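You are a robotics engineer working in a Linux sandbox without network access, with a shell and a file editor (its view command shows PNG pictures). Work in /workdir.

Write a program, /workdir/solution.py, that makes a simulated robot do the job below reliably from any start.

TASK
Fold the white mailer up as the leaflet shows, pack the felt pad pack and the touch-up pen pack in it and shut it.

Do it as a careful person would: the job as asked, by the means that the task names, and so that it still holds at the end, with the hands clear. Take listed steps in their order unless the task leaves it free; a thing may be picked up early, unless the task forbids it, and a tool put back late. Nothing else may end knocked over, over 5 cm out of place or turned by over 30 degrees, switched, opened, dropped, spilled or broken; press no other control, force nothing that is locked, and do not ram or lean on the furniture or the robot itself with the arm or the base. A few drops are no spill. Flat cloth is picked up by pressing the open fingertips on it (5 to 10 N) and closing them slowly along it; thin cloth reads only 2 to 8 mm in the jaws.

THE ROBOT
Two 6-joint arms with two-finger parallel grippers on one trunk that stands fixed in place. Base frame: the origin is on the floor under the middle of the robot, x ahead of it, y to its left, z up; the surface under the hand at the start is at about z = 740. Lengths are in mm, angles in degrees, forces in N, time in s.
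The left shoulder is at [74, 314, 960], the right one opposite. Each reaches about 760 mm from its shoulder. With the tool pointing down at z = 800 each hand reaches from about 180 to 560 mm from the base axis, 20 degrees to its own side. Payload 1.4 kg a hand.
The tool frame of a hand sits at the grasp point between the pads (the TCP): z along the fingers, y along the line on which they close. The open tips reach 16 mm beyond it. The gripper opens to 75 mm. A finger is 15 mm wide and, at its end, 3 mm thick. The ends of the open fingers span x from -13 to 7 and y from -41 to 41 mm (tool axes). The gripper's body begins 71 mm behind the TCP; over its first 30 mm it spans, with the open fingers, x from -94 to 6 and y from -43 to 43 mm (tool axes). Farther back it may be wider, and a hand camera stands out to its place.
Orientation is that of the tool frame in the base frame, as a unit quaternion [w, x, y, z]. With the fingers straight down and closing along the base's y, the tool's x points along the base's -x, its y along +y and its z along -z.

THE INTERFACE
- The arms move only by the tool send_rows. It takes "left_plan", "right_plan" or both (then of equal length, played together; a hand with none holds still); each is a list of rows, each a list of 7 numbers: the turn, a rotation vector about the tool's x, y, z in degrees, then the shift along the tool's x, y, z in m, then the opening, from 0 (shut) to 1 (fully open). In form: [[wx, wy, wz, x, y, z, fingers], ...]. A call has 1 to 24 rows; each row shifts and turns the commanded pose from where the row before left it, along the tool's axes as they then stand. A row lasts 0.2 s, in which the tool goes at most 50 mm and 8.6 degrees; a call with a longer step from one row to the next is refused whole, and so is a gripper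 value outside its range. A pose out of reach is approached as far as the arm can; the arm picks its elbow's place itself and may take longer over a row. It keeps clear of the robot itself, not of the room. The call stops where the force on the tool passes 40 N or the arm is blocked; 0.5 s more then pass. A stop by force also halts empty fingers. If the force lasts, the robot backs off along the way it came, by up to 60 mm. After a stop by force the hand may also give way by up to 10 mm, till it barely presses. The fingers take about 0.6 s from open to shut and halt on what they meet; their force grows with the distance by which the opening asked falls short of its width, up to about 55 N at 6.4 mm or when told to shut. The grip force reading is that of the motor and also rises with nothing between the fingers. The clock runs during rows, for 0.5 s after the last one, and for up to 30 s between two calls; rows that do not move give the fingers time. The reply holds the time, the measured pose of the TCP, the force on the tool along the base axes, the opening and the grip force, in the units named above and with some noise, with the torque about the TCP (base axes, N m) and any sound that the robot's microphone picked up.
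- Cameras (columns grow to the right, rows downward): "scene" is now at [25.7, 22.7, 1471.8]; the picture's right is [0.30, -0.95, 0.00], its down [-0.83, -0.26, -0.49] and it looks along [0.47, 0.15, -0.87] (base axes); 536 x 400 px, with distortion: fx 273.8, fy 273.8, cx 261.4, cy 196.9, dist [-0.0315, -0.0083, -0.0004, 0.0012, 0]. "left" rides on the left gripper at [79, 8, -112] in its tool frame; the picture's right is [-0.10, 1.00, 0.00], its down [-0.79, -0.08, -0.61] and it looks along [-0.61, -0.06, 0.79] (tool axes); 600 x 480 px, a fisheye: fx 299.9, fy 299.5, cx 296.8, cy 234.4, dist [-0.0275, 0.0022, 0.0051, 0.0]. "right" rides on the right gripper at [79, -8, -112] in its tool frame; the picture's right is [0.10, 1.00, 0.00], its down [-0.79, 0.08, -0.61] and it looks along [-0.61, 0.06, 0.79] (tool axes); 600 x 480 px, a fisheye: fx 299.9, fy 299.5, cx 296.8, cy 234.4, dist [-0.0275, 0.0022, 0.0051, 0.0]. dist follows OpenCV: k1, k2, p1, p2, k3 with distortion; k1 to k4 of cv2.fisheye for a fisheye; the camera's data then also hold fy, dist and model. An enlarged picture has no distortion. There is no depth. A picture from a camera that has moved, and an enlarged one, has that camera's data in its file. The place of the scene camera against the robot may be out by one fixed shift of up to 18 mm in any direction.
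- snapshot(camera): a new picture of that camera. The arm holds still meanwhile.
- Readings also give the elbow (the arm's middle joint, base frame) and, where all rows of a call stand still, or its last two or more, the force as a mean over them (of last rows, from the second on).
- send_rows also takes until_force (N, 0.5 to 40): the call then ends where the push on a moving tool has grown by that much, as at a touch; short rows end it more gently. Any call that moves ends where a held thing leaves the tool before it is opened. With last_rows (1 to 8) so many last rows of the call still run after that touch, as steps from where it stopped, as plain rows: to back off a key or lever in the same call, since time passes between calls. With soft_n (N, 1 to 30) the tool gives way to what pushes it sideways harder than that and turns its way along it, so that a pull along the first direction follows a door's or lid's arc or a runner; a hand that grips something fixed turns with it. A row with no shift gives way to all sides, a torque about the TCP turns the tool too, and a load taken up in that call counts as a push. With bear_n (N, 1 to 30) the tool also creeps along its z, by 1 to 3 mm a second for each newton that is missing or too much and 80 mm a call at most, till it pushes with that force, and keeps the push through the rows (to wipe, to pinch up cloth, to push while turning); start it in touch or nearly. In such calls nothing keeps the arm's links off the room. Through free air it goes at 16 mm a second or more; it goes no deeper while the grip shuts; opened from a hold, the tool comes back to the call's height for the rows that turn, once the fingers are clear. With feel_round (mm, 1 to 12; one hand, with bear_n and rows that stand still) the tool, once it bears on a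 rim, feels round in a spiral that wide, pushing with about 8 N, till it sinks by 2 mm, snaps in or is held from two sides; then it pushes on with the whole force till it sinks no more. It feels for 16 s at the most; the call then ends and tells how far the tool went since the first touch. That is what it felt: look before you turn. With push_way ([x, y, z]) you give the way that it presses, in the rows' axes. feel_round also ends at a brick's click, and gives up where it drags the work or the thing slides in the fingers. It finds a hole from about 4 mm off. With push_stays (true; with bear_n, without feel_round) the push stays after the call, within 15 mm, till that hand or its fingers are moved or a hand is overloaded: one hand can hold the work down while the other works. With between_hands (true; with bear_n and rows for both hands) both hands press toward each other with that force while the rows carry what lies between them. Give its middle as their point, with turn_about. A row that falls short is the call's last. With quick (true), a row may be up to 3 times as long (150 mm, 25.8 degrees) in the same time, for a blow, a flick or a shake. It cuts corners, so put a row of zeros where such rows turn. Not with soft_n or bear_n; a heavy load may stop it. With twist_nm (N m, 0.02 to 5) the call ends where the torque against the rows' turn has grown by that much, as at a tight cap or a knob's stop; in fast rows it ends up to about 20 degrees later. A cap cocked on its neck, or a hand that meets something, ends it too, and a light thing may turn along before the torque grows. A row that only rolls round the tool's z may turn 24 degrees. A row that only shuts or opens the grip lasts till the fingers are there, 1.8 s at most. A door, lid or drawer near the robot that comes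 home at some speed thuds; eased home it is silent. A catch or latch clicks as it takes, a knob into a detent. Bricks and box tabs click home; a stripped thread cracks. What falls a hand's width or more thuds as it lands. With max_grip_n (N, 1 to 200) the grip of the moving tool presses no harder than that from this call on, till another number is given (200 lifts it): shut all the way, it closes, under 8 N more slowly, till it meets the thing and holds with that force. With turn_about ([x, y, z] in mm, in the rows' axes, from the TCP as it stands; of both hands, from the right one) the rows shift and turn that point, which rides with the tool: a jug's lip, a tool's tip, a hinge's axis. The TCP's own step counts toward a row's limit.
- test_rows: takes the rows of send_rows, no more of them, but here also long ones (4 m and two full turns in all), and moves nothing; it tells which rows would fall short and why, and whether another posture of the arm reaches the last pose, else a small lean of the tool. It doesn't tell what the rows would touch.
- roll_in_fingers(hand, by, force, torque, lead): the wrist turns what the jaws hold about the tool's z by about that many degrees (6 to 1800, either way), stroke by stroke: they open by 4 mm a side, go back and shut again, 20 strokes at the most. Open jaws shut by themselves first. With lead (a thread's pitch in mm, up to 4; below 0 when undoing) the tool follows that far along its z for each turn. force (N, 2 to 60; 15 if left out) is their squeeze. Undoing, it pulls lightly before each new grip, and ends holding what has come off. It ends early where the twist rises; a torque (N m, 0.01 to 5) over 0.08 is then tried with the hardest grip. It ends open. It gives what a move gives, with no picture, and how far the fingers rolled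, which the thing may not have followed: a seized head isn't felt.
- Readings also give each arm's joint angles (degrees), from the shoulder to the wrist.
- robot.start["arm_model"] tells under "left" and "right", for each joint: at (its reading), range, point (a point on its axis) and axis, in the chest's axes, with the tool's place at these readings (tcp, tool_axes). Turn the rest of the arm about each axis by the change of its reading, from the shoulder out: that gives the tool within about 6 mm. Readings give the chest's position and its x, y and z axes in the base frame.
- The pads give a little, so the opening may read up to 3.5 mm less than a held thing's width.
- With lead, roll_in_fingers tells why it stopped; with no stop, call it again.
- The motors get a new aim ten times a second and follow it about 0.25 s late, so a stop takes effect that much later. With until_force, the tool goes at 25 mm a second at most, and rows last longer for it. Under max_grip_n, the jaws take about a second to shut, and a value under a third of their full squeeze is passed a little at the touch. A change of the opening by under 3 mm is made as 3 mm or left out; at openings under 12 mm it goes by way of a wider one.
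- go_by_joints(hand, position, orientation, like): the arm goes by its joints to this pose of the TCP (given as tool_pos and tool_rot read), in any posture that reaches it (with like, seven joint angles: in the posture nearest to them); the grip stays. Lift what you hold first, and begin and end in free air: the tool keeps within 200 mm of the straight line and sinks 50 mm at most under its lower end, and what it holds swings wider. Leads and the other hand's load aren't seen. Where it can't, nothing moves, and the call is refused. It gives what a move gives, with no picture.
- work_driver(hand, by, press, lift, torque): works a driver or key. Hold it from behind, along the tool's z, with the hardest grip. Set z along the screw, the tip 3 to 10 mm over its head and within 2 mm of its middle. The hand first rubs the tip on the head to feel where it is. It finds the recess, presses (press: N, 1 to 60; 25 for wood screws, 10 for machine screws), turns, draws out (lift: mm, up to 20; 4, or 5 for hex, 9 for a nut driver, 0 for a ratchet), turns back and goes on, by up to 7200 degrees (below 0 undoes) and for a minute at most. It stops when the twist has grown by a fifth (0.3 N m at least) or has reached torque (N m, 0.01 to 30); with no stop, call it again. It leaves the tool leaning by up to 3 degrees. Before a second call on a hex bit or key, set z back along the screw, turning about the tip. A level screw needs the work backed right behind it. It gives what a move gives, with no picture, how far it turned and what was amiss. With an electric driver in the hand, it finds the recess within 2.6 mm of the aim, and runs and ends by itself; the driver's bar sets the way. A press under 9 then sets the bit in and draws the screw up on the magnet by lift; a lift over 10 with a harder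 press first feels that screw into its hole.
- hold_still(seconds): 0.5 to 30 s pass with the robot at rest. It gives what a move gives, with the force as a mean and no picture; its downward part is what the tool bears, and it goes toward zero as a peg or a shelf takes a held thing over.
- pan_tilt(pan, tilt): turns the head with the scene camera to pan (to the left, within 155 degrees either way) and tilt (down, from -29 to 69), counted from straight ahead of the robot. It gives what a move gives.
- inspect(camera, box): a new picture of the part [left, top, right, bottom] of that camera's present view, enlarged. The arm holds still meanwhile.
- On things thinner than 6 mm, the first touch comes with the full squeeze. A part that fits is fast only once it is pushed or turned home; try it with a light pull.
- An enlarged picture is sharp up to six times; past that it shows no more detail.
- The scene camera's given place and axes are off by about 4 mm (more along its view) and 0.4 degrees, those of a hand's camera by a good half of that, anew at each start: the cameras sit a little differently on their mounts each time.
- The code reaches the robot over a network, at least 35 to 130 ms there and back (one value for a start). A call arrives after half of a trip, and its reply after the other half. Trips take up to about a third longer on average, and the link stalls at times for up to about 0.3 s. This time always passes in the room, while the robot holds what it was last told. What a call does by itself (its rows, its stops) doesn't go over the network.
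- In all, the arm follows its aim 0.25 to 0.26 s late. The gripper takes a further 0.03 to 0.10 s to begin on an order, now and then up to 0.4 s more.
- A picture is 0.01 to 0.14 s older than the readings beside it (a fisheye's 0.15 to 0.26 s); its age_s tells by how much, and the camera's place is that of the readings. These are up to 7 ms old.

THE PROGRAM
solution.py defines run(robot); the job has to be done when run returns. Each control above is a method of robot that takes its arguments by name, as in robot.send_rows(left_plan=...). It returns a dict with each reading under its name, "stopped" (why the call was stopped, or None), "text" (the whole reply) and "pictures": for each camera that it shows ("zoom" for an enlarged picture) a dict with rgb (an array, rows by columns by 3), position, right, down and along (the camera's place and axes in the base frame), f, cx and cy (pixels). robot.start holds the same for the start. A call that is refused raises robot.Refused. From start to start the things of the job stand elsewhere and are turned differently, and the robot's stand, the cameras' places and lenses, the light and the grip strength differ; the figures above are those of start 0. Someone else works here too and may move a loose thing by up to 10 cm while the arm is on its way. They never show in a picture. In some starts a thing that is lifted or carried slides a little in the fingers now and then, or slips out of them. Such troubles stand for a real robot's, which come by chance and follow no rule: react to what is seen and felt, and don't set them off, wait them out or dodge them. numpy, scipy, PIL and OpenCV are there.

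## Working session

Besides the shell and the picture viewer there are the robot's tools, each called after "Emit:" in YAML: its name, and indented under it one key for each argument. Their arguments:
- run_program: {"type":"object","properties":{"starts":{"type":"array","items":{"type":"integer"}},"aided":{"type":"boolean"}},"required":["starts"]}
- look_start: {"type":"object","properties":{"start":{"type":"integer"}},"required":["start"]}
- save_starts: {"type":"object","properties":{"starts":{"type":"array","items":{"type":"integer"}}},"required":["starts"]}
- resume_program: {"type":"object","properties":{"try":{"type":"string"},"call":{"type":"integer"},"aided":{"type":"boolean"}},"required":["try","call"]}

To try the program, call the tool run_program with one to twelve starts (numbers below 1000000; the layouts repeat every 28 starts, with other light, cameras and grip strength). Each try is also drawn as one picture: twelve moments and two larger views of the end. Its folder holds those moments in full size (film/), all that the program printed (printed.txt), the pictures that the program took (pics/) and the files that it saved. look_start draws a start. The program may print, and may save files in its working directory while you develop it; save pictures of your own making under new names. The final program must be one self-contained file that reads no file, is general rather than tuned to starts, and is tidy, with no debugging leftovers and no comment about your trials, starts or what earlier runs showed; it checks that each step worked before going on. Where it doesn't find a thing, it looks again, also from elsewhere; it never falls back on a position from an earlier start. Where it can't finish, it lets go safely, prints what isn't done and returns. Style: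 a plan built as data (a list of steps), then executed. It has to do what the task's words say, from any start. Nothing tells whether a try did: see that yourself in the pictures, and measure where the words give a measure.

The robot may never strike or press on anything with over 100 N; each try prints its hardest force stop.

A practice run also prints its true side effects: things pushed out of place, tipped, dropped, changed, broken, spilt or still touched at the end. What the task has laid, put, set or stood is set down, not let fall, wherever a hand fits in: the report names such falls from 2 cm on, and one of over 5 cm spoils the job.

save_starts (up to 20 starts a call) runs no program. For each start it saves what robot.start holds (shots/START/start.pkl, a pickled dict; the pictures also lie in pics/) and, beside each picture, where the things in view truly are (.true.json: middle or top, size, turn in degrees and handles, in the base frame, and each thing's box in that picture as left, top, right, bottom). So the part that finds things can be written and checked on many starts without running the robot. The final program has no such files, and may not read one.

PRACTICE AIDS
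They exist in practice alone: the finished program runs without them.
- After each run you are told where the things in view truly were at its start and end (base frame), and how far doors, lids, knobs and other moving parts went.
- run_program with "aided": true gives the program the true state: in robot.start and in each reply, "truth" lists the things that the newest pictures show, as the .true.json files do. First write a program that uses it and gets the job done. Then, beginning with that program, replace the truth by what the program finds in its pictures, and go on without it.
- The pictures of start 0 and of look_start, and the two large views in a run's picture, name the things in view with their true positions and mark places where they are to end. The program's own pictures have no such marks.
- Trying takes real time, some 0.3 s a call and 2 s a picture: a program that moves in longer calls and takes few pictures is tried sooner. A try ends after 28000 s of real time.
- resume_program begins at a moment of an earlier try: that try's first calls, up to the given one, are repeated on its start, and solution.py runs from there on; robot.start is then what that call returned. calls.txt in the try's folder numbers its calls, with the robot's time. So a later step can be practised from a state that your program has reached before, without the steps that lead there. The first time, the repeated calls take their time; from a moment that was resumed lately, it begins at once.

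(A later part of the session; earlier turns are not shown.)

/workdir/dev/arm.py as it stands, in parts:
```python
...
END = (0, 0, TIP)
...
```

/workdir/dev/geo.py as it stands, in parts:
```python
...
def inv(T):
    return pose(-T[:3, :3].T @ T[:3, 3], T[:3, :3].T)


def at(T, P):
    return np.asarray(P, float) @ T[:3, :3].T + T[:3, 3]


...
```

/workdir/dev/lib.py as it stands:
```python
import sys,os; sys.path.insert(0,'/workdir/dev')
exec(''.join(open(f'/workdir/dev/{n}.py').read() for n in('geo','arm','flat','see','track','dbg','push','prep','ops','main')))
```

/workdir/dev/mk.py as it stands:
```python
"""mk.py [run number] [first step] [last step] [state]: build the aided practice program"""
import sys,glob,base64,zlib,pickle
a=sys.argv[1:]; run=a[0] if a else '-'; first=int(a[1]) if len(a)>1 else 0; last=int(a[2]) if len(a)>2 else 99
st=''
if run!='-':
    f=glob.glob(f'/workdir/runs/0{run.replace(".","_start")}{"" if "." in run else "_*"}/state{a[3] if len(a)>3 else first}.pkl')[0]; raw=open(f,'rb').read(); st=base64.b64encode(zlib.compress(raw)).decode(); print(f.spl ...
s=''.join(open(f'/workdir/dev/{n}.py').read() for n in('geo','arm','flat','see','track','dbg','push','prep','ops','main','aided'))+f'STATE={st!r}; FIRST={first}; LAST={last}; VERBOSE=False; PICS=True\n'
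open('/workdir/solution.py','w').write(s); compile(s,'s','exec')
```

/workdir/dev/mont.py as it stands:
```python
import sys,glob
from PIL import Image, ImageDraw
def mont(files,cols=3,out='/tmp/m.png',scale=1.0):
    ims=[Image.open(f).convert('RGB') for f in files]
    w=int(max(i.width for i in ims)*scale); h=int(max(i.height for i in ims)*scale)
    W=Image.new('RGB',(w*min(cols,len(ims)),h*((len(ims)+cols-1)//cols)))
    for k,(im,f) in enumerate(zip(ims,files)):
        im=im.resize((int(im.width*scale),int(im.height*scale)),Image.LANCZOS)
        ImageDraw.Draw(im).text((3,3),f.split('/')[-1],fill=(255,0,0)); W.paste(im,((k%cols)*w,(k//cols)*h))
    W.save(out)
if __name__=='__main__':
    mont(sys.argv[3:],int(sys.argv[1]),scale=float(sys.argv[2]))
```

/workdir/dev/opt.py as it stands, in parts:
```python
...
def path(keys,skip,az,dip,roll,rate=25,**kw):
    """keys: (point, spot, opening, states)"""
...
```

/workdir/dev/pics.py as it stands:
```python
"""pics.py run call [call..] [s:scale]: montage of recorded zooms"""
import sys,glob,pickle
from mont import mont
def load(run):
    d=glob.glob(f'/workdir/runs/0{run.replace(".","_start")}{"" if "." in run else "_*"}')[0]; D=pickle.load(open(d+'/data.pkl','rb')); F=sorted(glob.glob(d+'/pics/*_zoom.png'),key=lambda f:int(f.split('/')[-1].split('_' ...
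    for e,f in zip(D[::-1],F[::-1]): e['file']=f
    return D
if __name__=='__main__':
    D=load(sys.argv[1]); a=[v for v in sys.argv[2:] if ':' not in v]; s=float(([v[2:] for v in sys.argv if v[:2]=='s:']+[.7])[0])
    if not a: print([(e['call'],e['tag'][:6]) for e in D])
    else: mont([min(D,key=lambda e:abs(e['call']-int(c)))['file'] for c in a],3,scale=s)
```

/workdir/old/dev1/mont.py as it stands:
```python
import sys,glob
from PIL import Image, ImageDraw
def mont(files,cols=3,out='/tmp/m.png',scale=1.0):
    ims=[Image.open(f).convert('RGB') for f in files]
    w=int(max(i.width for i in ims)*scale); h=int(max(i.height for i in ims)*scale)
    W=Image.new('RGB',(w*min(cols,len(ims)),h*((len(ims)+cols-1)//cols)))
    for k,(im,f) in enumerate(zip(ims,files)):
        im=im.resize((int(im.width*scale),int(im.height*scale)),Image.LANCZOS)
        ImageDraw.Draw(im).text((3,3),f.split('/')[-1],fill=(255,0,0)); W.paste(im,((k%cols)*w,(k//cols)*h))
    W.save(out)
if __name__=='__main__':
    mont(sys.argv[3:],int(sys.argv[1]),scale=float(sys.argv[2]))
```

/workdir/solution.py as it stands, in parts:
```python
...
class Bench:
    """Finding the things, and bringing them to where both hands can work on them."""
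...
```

View /tmp/m.png

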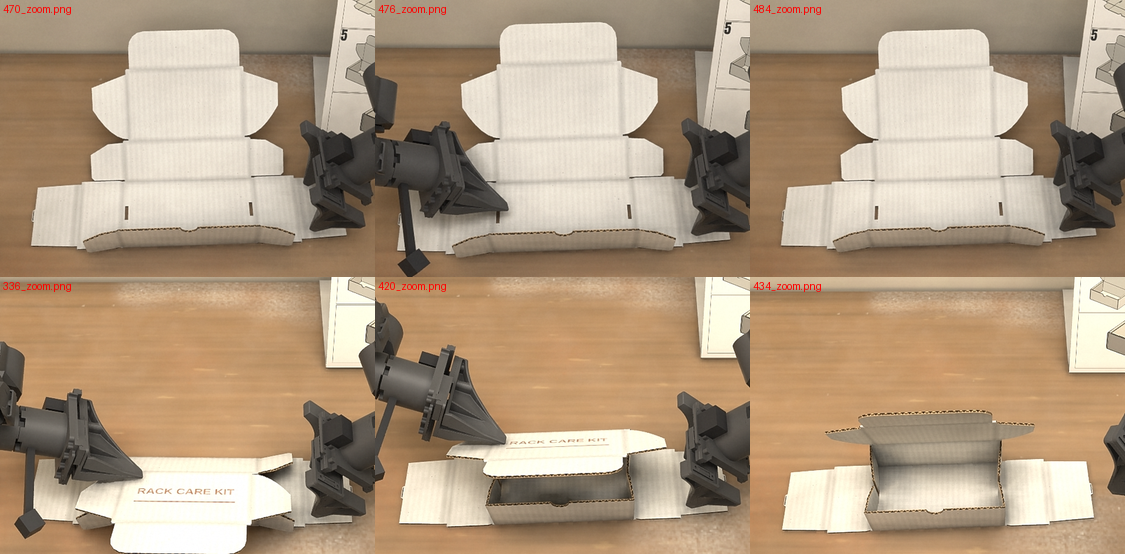

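```bash
cd /workdir/dev; cat > /tmp/x.py <<'E'
_go=Bench.go
def _stepgo(self,arm,*w,**k):
    if len(w)!=14: return _go(self,arm,*w,**k)
    for i in range(0,14,2):
        _go(self,arm,*w[i:i+2],**{**k,'rest':0}); self.log(f'q{arm.q.round()} g{(arm.goal_q-arm.q).round()}',True)
    raise SystemExit
Bench.go=_stepgo
_run=run
def run(robot):
    try: _run(robot)
    except SystemExit: pass
E
python mk.py 88.4 8 9; cat /tmp/x.py >> ../solution.py
```

```text
088_start4 call 425
```

Emit:
resume_program:
  try: "088_start4"
  call: 425
  aided: true

```text
start 4: the program ran to its end; ended at 610 s after 22 calls; force stops 0; side effects: ck box right inner is still touched; picture: runs/089_start4/film.png
truly, at the start (base frame, mm): white mailer middle [335.0, 17.0, 741.0], turned 24.0 degrees; felt pad pack middle [380.0, -391.0, 748.0], turned 9.0 degrees; white mailer inside top [334.0, 21.0, 743.0], turned 24.0 degrees; touch-up pen pack middle [485.0, 346.0, 748.0], turned 169.0 degrees; white mailer right lid wing middle [365.0, 205.0, 741.0], turned to 0.0 degrees (shut 90.0, open 0.0); white mailer right back ear middle [406.0, 135.0, 741.0], turned to 0.0 degrees (shut 90.0, open 0.0); white mailer lid middle [271.0, 163.0, 741.0], turned to -0.0 degrees (shut 90.0, open 0.0); white mailer back wall middle [303.0, 91.0, 741.0], turned to -0.0 degrees (shut 90.0, open 0.0); white mailer tuck flap middle [241.0, 232.0, 741.0], turned to -0.0 degrees (shut 90.0, open 0.0); white mailer right outer wall middle [447.0, 66.0, 741.0], turned to -0.0 degrees (shut 90.0, open 0.0); white mailer right wall top middle [477.0, 79.0, 741.0], turned to -0.0 degrees (shut 90.0, open 0.0); white mailer left front ear middle [264.0, -100.0, 741.0], turned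 to -0.0 degrees (shut 90.0, open 0.0); white mailer right inner wall middle [506.0, 92.0, 741.0], turned to -0.0 degrees (shut 90.0, open 0.0); white mailer front wall middle [367.0, -56.0, 741.0], turned to 0.0 degrees (shut 90.0, open 0.0); white mailer left lid wing middle [177.0, 122.0, 741.0], turned to 0.0 degrees (shut 90.0, open 0.0); white mailer left outer wall middle [223.0, -32.0, 741.0], turned to -0.0 degrees (shut 90.0, open 0.0)
truly, at the end (base frame, mm): white mailer middle [447.0, 34.0, 742.0], turned -88.0 degrees; felt pad pack middle [380.0, -391.0, 748.0], turned 9.0 degrees; white mailer inside top [451.0, 35.0, 743.0], turned -88.0 degrees; touch-up pen pack middle [418.0, 443.0, 748.0], turned 170.0 degrees; white mailer right inner wall middle [455.0, -152.0, 741.0], turned to 0.4 degrees (shut 90.0, open 0.0); white mailer right wall top middle [453.0, -120.0, 741.0], turned to -0.3 degrees (shut 90.0, open 0.0); white mailer left outer wall middle [442.0, 157.0, 742.0], turned to 0.0 degrees (shut 90.0, open 0.0); white mailer right outer wall middle [452.0, -88.0, 742.0], turned to -0.1 degrees (shut 90.0, open 0.0); white mailer left front ear middle [386.0, 144.0, 769.0], turned to -8.3 degrees (shut 90.0, open 0.0); white mailer left wall top middle [441.0, 189.0, 742.0], turned to 0.1 degrees (shut 90.0, open 0.0); white mailer left back ear middle [516.0, 150.0, 758.0], turned to 0.0 degrees (shut 90.0, open 0.0); white mailer right front ear middle [395.0, -80.0, 769.0], turned to -8.3 degrees (shut 90.0, open 0.0); white mailer right back ear middle [525.0, -75.0, 758.0], turned to -0.1 degrees (shut 90.0, open 0.0); white mailer front wall middle [393.0, 32.0, 770.0], turned to 85.4 degrees (shut 90.0, open 0.0); white mailer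 left inner wall middle [440.0, 221.0, 742.0], turned to 0.1 degrees (shut 90.0, open 0.0); white mailer back wall middle [522.0, 37.0, 759.0], turned to 36.9 degrees (shut 90.0, open 0.0)
truly, parts that move: white mailer right lid wing turns from 90 (shut) to 0 (open) degrees: 0 at the start, 0 to 0.2 on the way, 0.2 at the end; white mailer right back ear turns from 90 (shut) to 0 (open) degrees: 0 at the start, -0.1 to 0.1 on the way, -0.1 at the end; white mailer lid turns from 90 (shut) to 0 (open) degrees: -0 at the start, -0 to 1.5 on the way, 0.2 at the end; white mailer back wall turns from 90 (shut) to 0 (open) degrees: -0 at the start, -0 to 80.8 on the way, 36.9 at the end; white mailer tuck flap turns from 90 (shut) to 0 (open) degrees: -0 at the start, -0 to -0 on the way, 0 at the end; white mailer right outer wall turns from 90 (shut) to 0 (open) degrees: -0 at the start, -0.1 to 3 on the way, -0.1 at the end; white mailer right wall top turns from 90 (shut) to 0 (open) degrees: -0 at the start, -0.3 to 1.6 on the way, -0.3 at the end; white mailer left front ear turns from 90 (shut) to 0 (open) degrees: -0 at the start, -19.4 to -0 on the way, -8.3 at the end
```

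```bash
cd /workdir/dev; cut -c1-150 ../runs/089_start4/log.txt; python pics.py 89 436 438 440 s:.7
```

```text
== fold the back wall up try 0 (8) call 425
  427 held: back=37 front=86 lfe=-8 rfe=-8 @447,34,741 y2 t0 | r[  -3 -167   -2]w70
  431 look [435.7  22.6] 2.2 q0.97 front=86 back=39 lfe=-7 rfe=-7
  433 under: @447,34,742 | l[159  98  24]w0
  435 q[-1. 71. 63. 15. 30. 40.] g[-0.  0. -1.  1.  1. -0.]: back=39 lw=2 @447,34,744 t1 | l[150  97  45]w0
  437 q[-1. 68. 59. 34. 27. 27.] g[-0.  0. -1.  1.  0. -0.]: back=47 lw=4 ro=3 rt=2 @447,34,753 t6 | l[124  97  79]w0
  439 q[ 1. 64. 60. 47. 25. 16.] g[-0.  1. -2.  1.  0. -0.]: back=37 @447,34,742 t0 | l[85 81 99]w0
  441 q[ 4. 56. 74. 44. 26. 12.] g[ 0.  0. -1. -0.  0.  1.]:  | l[ 42  69 104]w0
  443 q[ 4. 50. 94. 22. 31. 22.] g[-0.  0. -1. -1. -0.  1.]: front=85 | l[16 68 72]w0
  445 q[  5.  50. 102.   7.  35.  30.] g[ 0.  0. -1. -0. -0.  1.]:  | l[14 70 38]w0
  447 q[  6.  48. 110.  -3.  40.  36.] g[ 0. -0. -1.  0. -0.  1.]:  | l[ 5 71 20]w0
```

View /tmp/m.png

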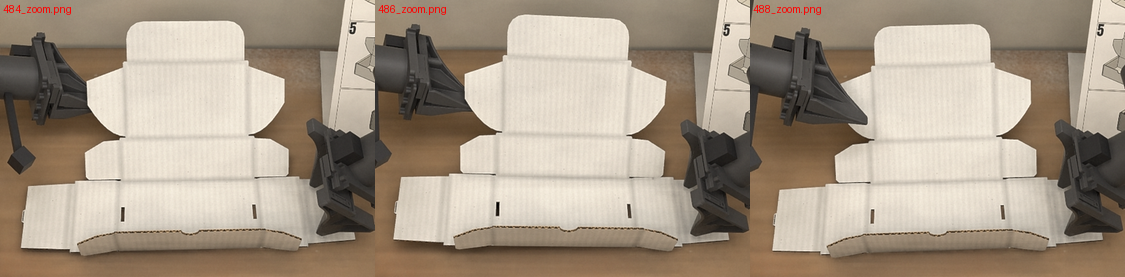

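```bash
cd /workdir/dev; python mk.py 88.7 16 17; cat /tmp/x.py >> ../solution.py; timeout 300 python dry.py 16 16 443 81 0 2>&1 | tail -5
```

```text
088_start7 call 366
16 push_back ('flap', 100) row 1109
   o194 rows 1131-1136: Lm5/tuck:5@1131 Lcarriage-/front:5@1131 
   o199 rows 1179-1194: Lfinger-/left wing:1@1186 
   o205 rows 1195-1204: Lfinger-/left wing:2@1198 
```

Emit:
resume_program:
  try: "088_start7"
  call: 366
  aided: true

```text
start 7: the program ran to its end; ended at 730 s after 22 calls; force stops 0; side effects: ck box lid is still touched; ck box right inner is still touched; picture: runs/090_start7/film.png
truly, at the start (base frame, mm): white mailer middle [498.0, 96.0, 741.0], turned 123.0 degrees; felt pad pack middle [422.0, -271.0, 748.0], turned -177.0 degrees; white mailer inside top [494.0, 94.0, 743.0], turned 123.0 degrees; touch-up pen pack middle [623.0, 360.0, 748.0], turned -136.0 degrees; white mailer tuck flap middle [300.0, -31.0, 741.0], turned to -0.0 degrees (shut 90.0, open 0.0); white mailer left lid wing middle [419.0, -77.0, 741.0], turned to 0.0 degrees (shut 90.0, open 0.0); white mailer lid middle [363.0, 10.0, 741.0], turned to -0.0 degrees (shut 90.0, open 0.0); white mailer back wall middle [430.0, 52.0, 741.0], turned to -0.0 degrees (shut 90.0, open 0.0); white mailer left back ear middle [492.0, -41.0, 741.0], turned to 0.0 degrees (shut 90.0, open 0.0); white mailer right lid wing middle [307.0, 97.0, 741.0], turned to 0.0 degrees (shut 90.0, open 0.0); white mailer right back ear middle [370.0, 148.0, 741.0], turned to 0.0 degrees (shut 90.0, open 0.0); white mailer left outer wall middle [564.0, -7.0, 741.0], turned to -0.0 degrees (shut 90.0, open 0.0); white mailer left wall top middle [581.0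, -34.0, 741.0], turned to -0.0 degrees (shut 90.0, open 0.0); white mailer left inner wall middle [598.0, -61.0, 741.0], turned to -0.0 degrees (shut 90.0, open 0.0); white mailer right outer wall middle [431.0, 199.0, 741.0], turned to -0.0 degrees (shut 90.0, open 0.0); white mailer right wall top middle [414.0, 226.0, 741.0], turned to -0.0 degrees (shut 90.0, open 0.0)
truly, at the end (base frame, mm): white mailer middle [438.0, 85.0, 742.0], turned -90.0 degrees; felt pad pack middle [412.0, -321.0, 748.0], turned -179.0 degrees; white mailer inside top [442.0, 85.0, 743.0], turned -90.0 degrees; touch-up pen pack middle [410.0, 486.0, 748.0], turned -135.0 degrees; white mailer right inner wall middle [438.0, -101.0, 741.0], turned to 0.4 degrees (shut 90.0, open 0.0); white mailer left lid wing middle [470.0, 188.0, 847.0], turned to 1.4 degrees (shut 90.0, open 0.0); white mailer right wall top middle [438.0, -70.0, 741.0], turned to -0.4 degrees (shut 90.0, open 0.0); white mailer right outer wall middle [438.0, -37.0, 742.0], turned to -0.0 degrees (shut 90.0, open 0.0); white mailer lid middle [470.0, 85.0, 847.0], turned to 16.5 degrees (shut 90.0, open 0.0); white mailer left back ear middle [466.0, 173.0, 768.0], turned to 95.2 degrees (shut 90.0, open 0.0); white mailer right front ear middle [408.0, -2.0, 770.0], turned to 96.8 degrees (shut 90.0, open 0.0); white mailer right back ear middle [466.0, -2.0, 768.0], turned to 96.4 degrees (shut 90.0, open 0.0); white mailer left front ear middle [408.0, 173.0, 770.0], turned to 96.5 degrees (shut 90.0, open 0.0); white mailer tuck flap middle [446.0, 85.0, 918.0], turned to 0.0 degrees (shut 90.0, open 0.0); white mailer back wall middle [488.0, 85.0, 771.0], turned to 92.8 degrees (shut 90.0, open 0.0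); white mailer right lid wing middle [470.0, -18.0, 847.0], turned to -0.1 degrees (shut 90.0, open 0.0)
truly, parts that move: white mailer tuck flap turns from 90 (shut) to 0 (open) degrees: -0 at the start, -0 to -0 on the way, 0 at the end; white mailer left lid wing turns from 90 (shut) to 0 (open) degrees: 0 at the start, -0.5 to 1.8 on the way, 1.4 at the end; white mailer lid turns from 90 (shut) to 0 (open) degrees: -0 at the start, -0 to 22.9 on the way, 16.5 at the end; white mailer back wall turns from 90 (shut) to 0 (open) degrees: -0 at the start, -0 to 146.5 on the way, 92.8 at the end; white mailer left back ear turns from 90 (shut) to 0 (open) degrees: 0 at the start, -24.4 to 170.5 on the way, 95.2 at the end; white mailer right lid wing turns from 90 (shut) to 0 (open) degrees: 0 at the start, -0.1 to 0.2 on the way, -0.1 at the end; white mailer right back ear turns from 90 (shut) to 0 (open) degrees: 0 at the start, -24.4 to 172 on the way, 96.4 at the end; white mailer left outer wall turns from 90 (shut) to 0 (open) degrees: -0 at the start, -0 to 0.2 on the way, 0 at the end
```

```bash
cd /workdir/dev; cut -c1-150 ../runs/090_start7/log.txt; python pics.py 90 380 384 388 s:.7
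```

```text
== square the back wall try 0 (16) call 366
  368 held: back=73 front=87 lbe=95 lfe=96 lid=7 rbe=96 rfe=97 @441,85,741 y-1 t0 | r[  -8 -164   -2]w70
  372 look [443.7  81.6] -0.9 q0.92 front=87 back=78 lw=-5 rw=-5 OFF [-0.2  0.1  0.2] back=73 back=73
  374 under: @441,85,742 | l[111  93  89]w0
  376 q[-5. 84. 22. 79. 23. -1.] g[-0. -3.  4. -4.  0. -0.]:  | l[105  90  91]w0
  378 q[-4. 83. 23. 81. 23. -5.] g[-0. -2.  3. -2.  0. -0.]: back=76 | l[96 84 98]w0
  380 q[-4. 80. 28. 82. 23. -8.] g[-0.  1. -2.  1.  0. -1.]: back=83 | l[ 86  79 104]w0
  382 q[ -3.  81.  25.  88.  23. -12.] g[-0. -2.  2. -2.  0. -0.]: back=88 | l[ 73  73 104]w0
  384 q[ -2.  76.  33.  85.  24. -15.] g[ 0.  0.  0.  1.  0. -0.]: back=93 lid=14 | l[ 66  69 108]w0
  386 q[ -2.  71.  45.  78.  23. -14.] g[ 0. -0.  0.  1.  2. -0.]: lid=21 @439,85,742 y0 | l[ 56  66 111]w0
  388 q[ -2.  64.  58.  69.  24. -10.] g[-0. -0. -0.  2.  1. -1.]: lid=18 @438,85,742 | l[ 44  66 105]w0
```

View /tmp/m.png

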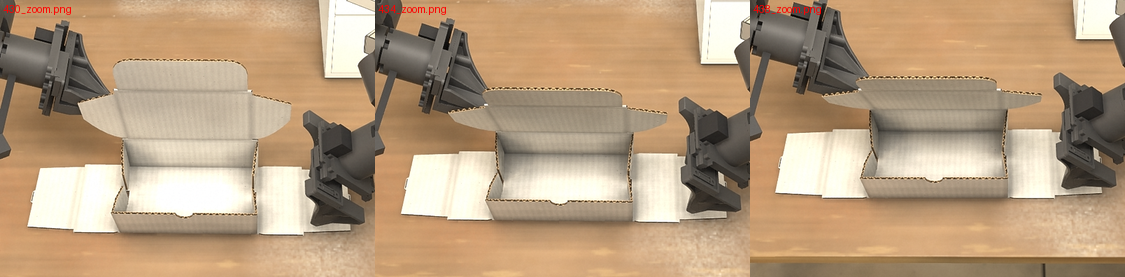

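```bash
cd /workdir/dev; cat body.py | head -70; cat > /tmp/p.py <<'E'
import sys; sys.path.insert(0,'/workdir/dev')
from lib import *
import body,pickle
from pics import load
for e in load('90')[2:]:
    (T,ax,pts),w=e['arms']['left']; N=inv(e['box'])@T
    print(e['call'],at(N,END).round(),'az',np.degrees(np.arctan2(N[1,2],N[0,2])).round(),'dip',np.degrees(np.arcsin(-N[2,2])).round(),'xtool',N[:3,0].round(2),{k:e['folds'][k] for k in('back','lid')})
E
python /tmp/p.py; python -c "
import pickle;s=pickle.load(open('/workdir/shots/7/start.pkl','rb'));print(s['arm_model']['left']['range'])"
```

```text
"""Offline design tool: convex parts of the arms, clearances, drawing."""
import numpy as np, cv2
from scipy.spatial import ConvexHull,cKDTree
from geo import *
def cube(x,y,z): return np.array(list(itertools.product(x,y,z)),float)
def cyl(a,b,r,n=10):
    a,b=np.array(a,float),np.array(b,float); d=unit(b-a); u=unit(np.cross(d,[.3,.5,.8])); v=np.cross(d,u)
    ring=np.array([u*np.cos(t)+v*np.sin(t) for t in np.arange(n)*2*np.pi/n])*r/np.cos(np.pi/n)**.5
    return np.r_[a+ring,b+ring]
class Hull:
    def __init__(s,V):
        h=ConvexHull(V); s.V=V; eq=np.unique(h.equations.round(4),axis=0); s.N,s.d=eq[:,:3],eq[:,3]
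        s.faces=[]
        for n,d in zip(s.N,s.d):
            P=V[np.abs(V@n+d)<.05]
            if len(P)<3: continue
            c=P.mean(0); u=unit(P[0]-c); v=np.cross(n,u); s.faces.append((P[np.argsort(np.arctan2((P-c)@v,(P-c)@u))],n))
        pts=[V]
        for P,n in s.faces:
            for a,b in zip(P,np.roll(P,-1,0)):
                k=int(np.linalg.norm(a-b)/6)+1; pts.append(a+(b-a)*np.arange(k)[:,None]/k)
        s.P=np.unique(np.concatenate(pts).round(1),axis=0); s.tree=cKDTree(s.P); s.c=V.mean(0); s.r=np.linalg.norm(V-s.c,axis=1).max()
    def sd(s,P): return (P@s.N.T+s.d).max(1)
def finger(sg):
    m=np.array([1,sg,1])
    a=np.array([[6,0,16],[-6,0,16],[6,3,16],[-6,3,16],[6,0,-20],[-30,0,-20],[6,10,-20],[-12,15,-20],[-30,5,-20]],float)
    b=np.array([[6,0,-20],[-30,0,-20],[6,10,-20],[-12,15,-20],[-30,5,-20],[6,0,-56],[6,22,-56],[-30,26,-56],[-86,0,-52],[-86,12,-56]],float)
    return Hull(a*m),Hull(b*m),Hull(cube((-90,6),(0,26),(-54,-71))*m)
FING={s:finger(s) for s in(1,-1)}
BODY=Hull(cube((-94,6),(-43,43),(-71,-90))); MOT=Hull(cyl((-44,0,-90),(-44,0,-195),29)); LUG=Hull(cube((-90,-70),(-14,14),(-88,-112)))
CAM={s:Hull(np.r_[(cube((-12,12),(-12,12),(-22,2))@rot([0,1,0],-38).T)+[79,8*s,-112]]) for s in(1,-1)}
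STALK={s:Hull(cyl((-15,0,-122),(85,8*s,-122),6,4)) for s in(1,-1)}
M5=Hull(cyl((0,0,30),(0,0,97),30)); BR=Hull(cube((-30,70),(-32,32),(22,45))); J4=Hull(cube((40,100),(-34,34),(-30,40)))
_c={}
def bar(L,r):
    k=(round(L),r)
    if k not in _c: _c[k]=Hull(cyl((0,0,0),(0,0,k[0]),r,8))
    return _c[k]
def frame(p,z,x=(.3,.5,.8)):
    z=unit(z); y=unit(np.cross(z,x)); return pose(p,np.c_[np.cross(y,z),y,z])
def parts(arm,q,w,chain=None):
    T,ax,pt=(chain or arm.true_chain)(q); s=arm.side; out=[]
    for sg in(1,-1):
        F=T@pose([0,sg*w/2,0])
        out+=[(n+'+-'[sg<0],h,F) for n,h in zip(('tip','finger','carriage'),FING[sg])]
    out+=[('body',BODY,T),('motor',MOT,T),('lug',LUG,T),('cam',CAM[s],T),('stalk',STALK[s],T)]
    W=at(T,[-44,0,-166]); F=frame(W,pt[4]-W,pt[3]-W)
    out+=[('m5',M5,F),('bracket',BR,F),('j4',J4,F)]
    d=pt[3]-pt[2]; d-=ax[2]*(d@ax[2]); up=unit(np.cross(ax[2],d)); up*=np.sign(up@(pt[2]-pt[1])); e=pt[3]-d+up*60
    for n,a,b,r in(('fore',pt[3],e,36),('upper',pt[2],pt[1],45)): out.append((n,bar(np.linalg.norm(b-a),r),frame(a,b-a)))
    return out
def slab(name):
    o=PANELS[name][3]; o=o.astype('f4')
    lo,hi=o.min(0),o.max(0); G=np.array([(x,y) for x in np.arange(lo[0]+1,hi[0],5) for y in np.arange(lo[1]+1,hi[1],5) if cv2.pointPolygonTest(o,(float(x),float(y)),False)>0]).reshape(-1,2)
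    E=np.concatenate([a+(b-a)*np.arange(int(np.linalg.norm(a-b)/2)+1)[:,None]/(int(np.linalg.norm(a-b)/2)+1) for a,b in zip(o,np.roll(o,-1,0))])
    P=np.r_[G,E]; return np.c_[P,np.zeros(len(P))],Hull(np.r_[np.c_[o,np.full(len(o),1.5)],np.c_[o,np.full(len(o),-1.5)]].astype(float))
SLAB={n:slab(n) for n in PANELS}
def vs_box(ps,B,folds,lim=25):
    out={}
    for n,T in panel_poses(B,folds).items():
        P,H=SLAB[n]; c=at(T,H.c)
        for m,h,F in ps:
            if np.linalg.norm(c-at(F,h.c))>H.r+h.r+lim: continue
            X=inv(F)@T; d=min(h.sd(at(X,P)).min()-1.5,H.sd(at(inv(X),h.P)).min())
            if d<lim: out[m,n]=d
    return out
def vs_parts(pa,pb,lim=40):
    out={}
    for m,h,F in pa:
        for n,g,G in pb:
378 [96. 85. 98.] az -86.0 dip 24.0 xtool [-1.  -0.1  0. ] {'back': 76.1, 'lid': 6.9}
380 [ 86.  79. 105.] az -87.0 dip 24.0 xtool [-1.  -0.1  0. ] {'back': 83.0, 'lid': 6.9}
382 [ 73.  73. 104.] az -90.0 dip 24.0 xtool [-1.  0.  0.] {'back': 87.7, 'lid': 6.9}
384 [ 66.  69. 109.] az -91.0 dip 24.0 xtool [-1.  0. -0.] {'back': 92.8, 'lid': 13.8}
386 [ 58.  65. 110.] az -92.0 dip 23.0 xtool [-1.  0. -0.] {'back': 92.8, 'lid': 20.8}
388 [ 47.  65. 105.] az -91.0 dip 24.0 xtool [-1.  0. -0.] {'back': 92.8, 'lid': 17.9}
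[[-148.0, 173.0], [-88.0, 118.0], [0.0, 0.0], [2.0, 175.0], [-88.0, 88.0], [2.0, 178.0], [-118.0, 118.0]]
```

```bash
cd /workdir; ls; wc -l dev/*.py
```

```text
__pycache__
dev
old
pics
runs
shots
solution.py
start0
    92 dev/aided.py
   256 dev/arm.py
    99 dev/body.py
    17 dev/dbg.py
    91 dev/dry.py
    39 dev/ds.py
     8 dev/exp.py
    60 dev/flat.py
   204 dev/geo.py
     2 dev/lib.py
    90 dev/main.py
     8 dev/mk.py
    12 dev/mont.py
   492 dev/ops.py
    38 dev/opt.py
    11 dev/pics.py
   277 dev/prep.py
   136 dev/push.py
    44 dev/scan.py
   147 dev/see.py
    11 dev/t.py
   204 dev/track.py
    21 dev/tt.py
    27 dev/util.py
  2386 total
```

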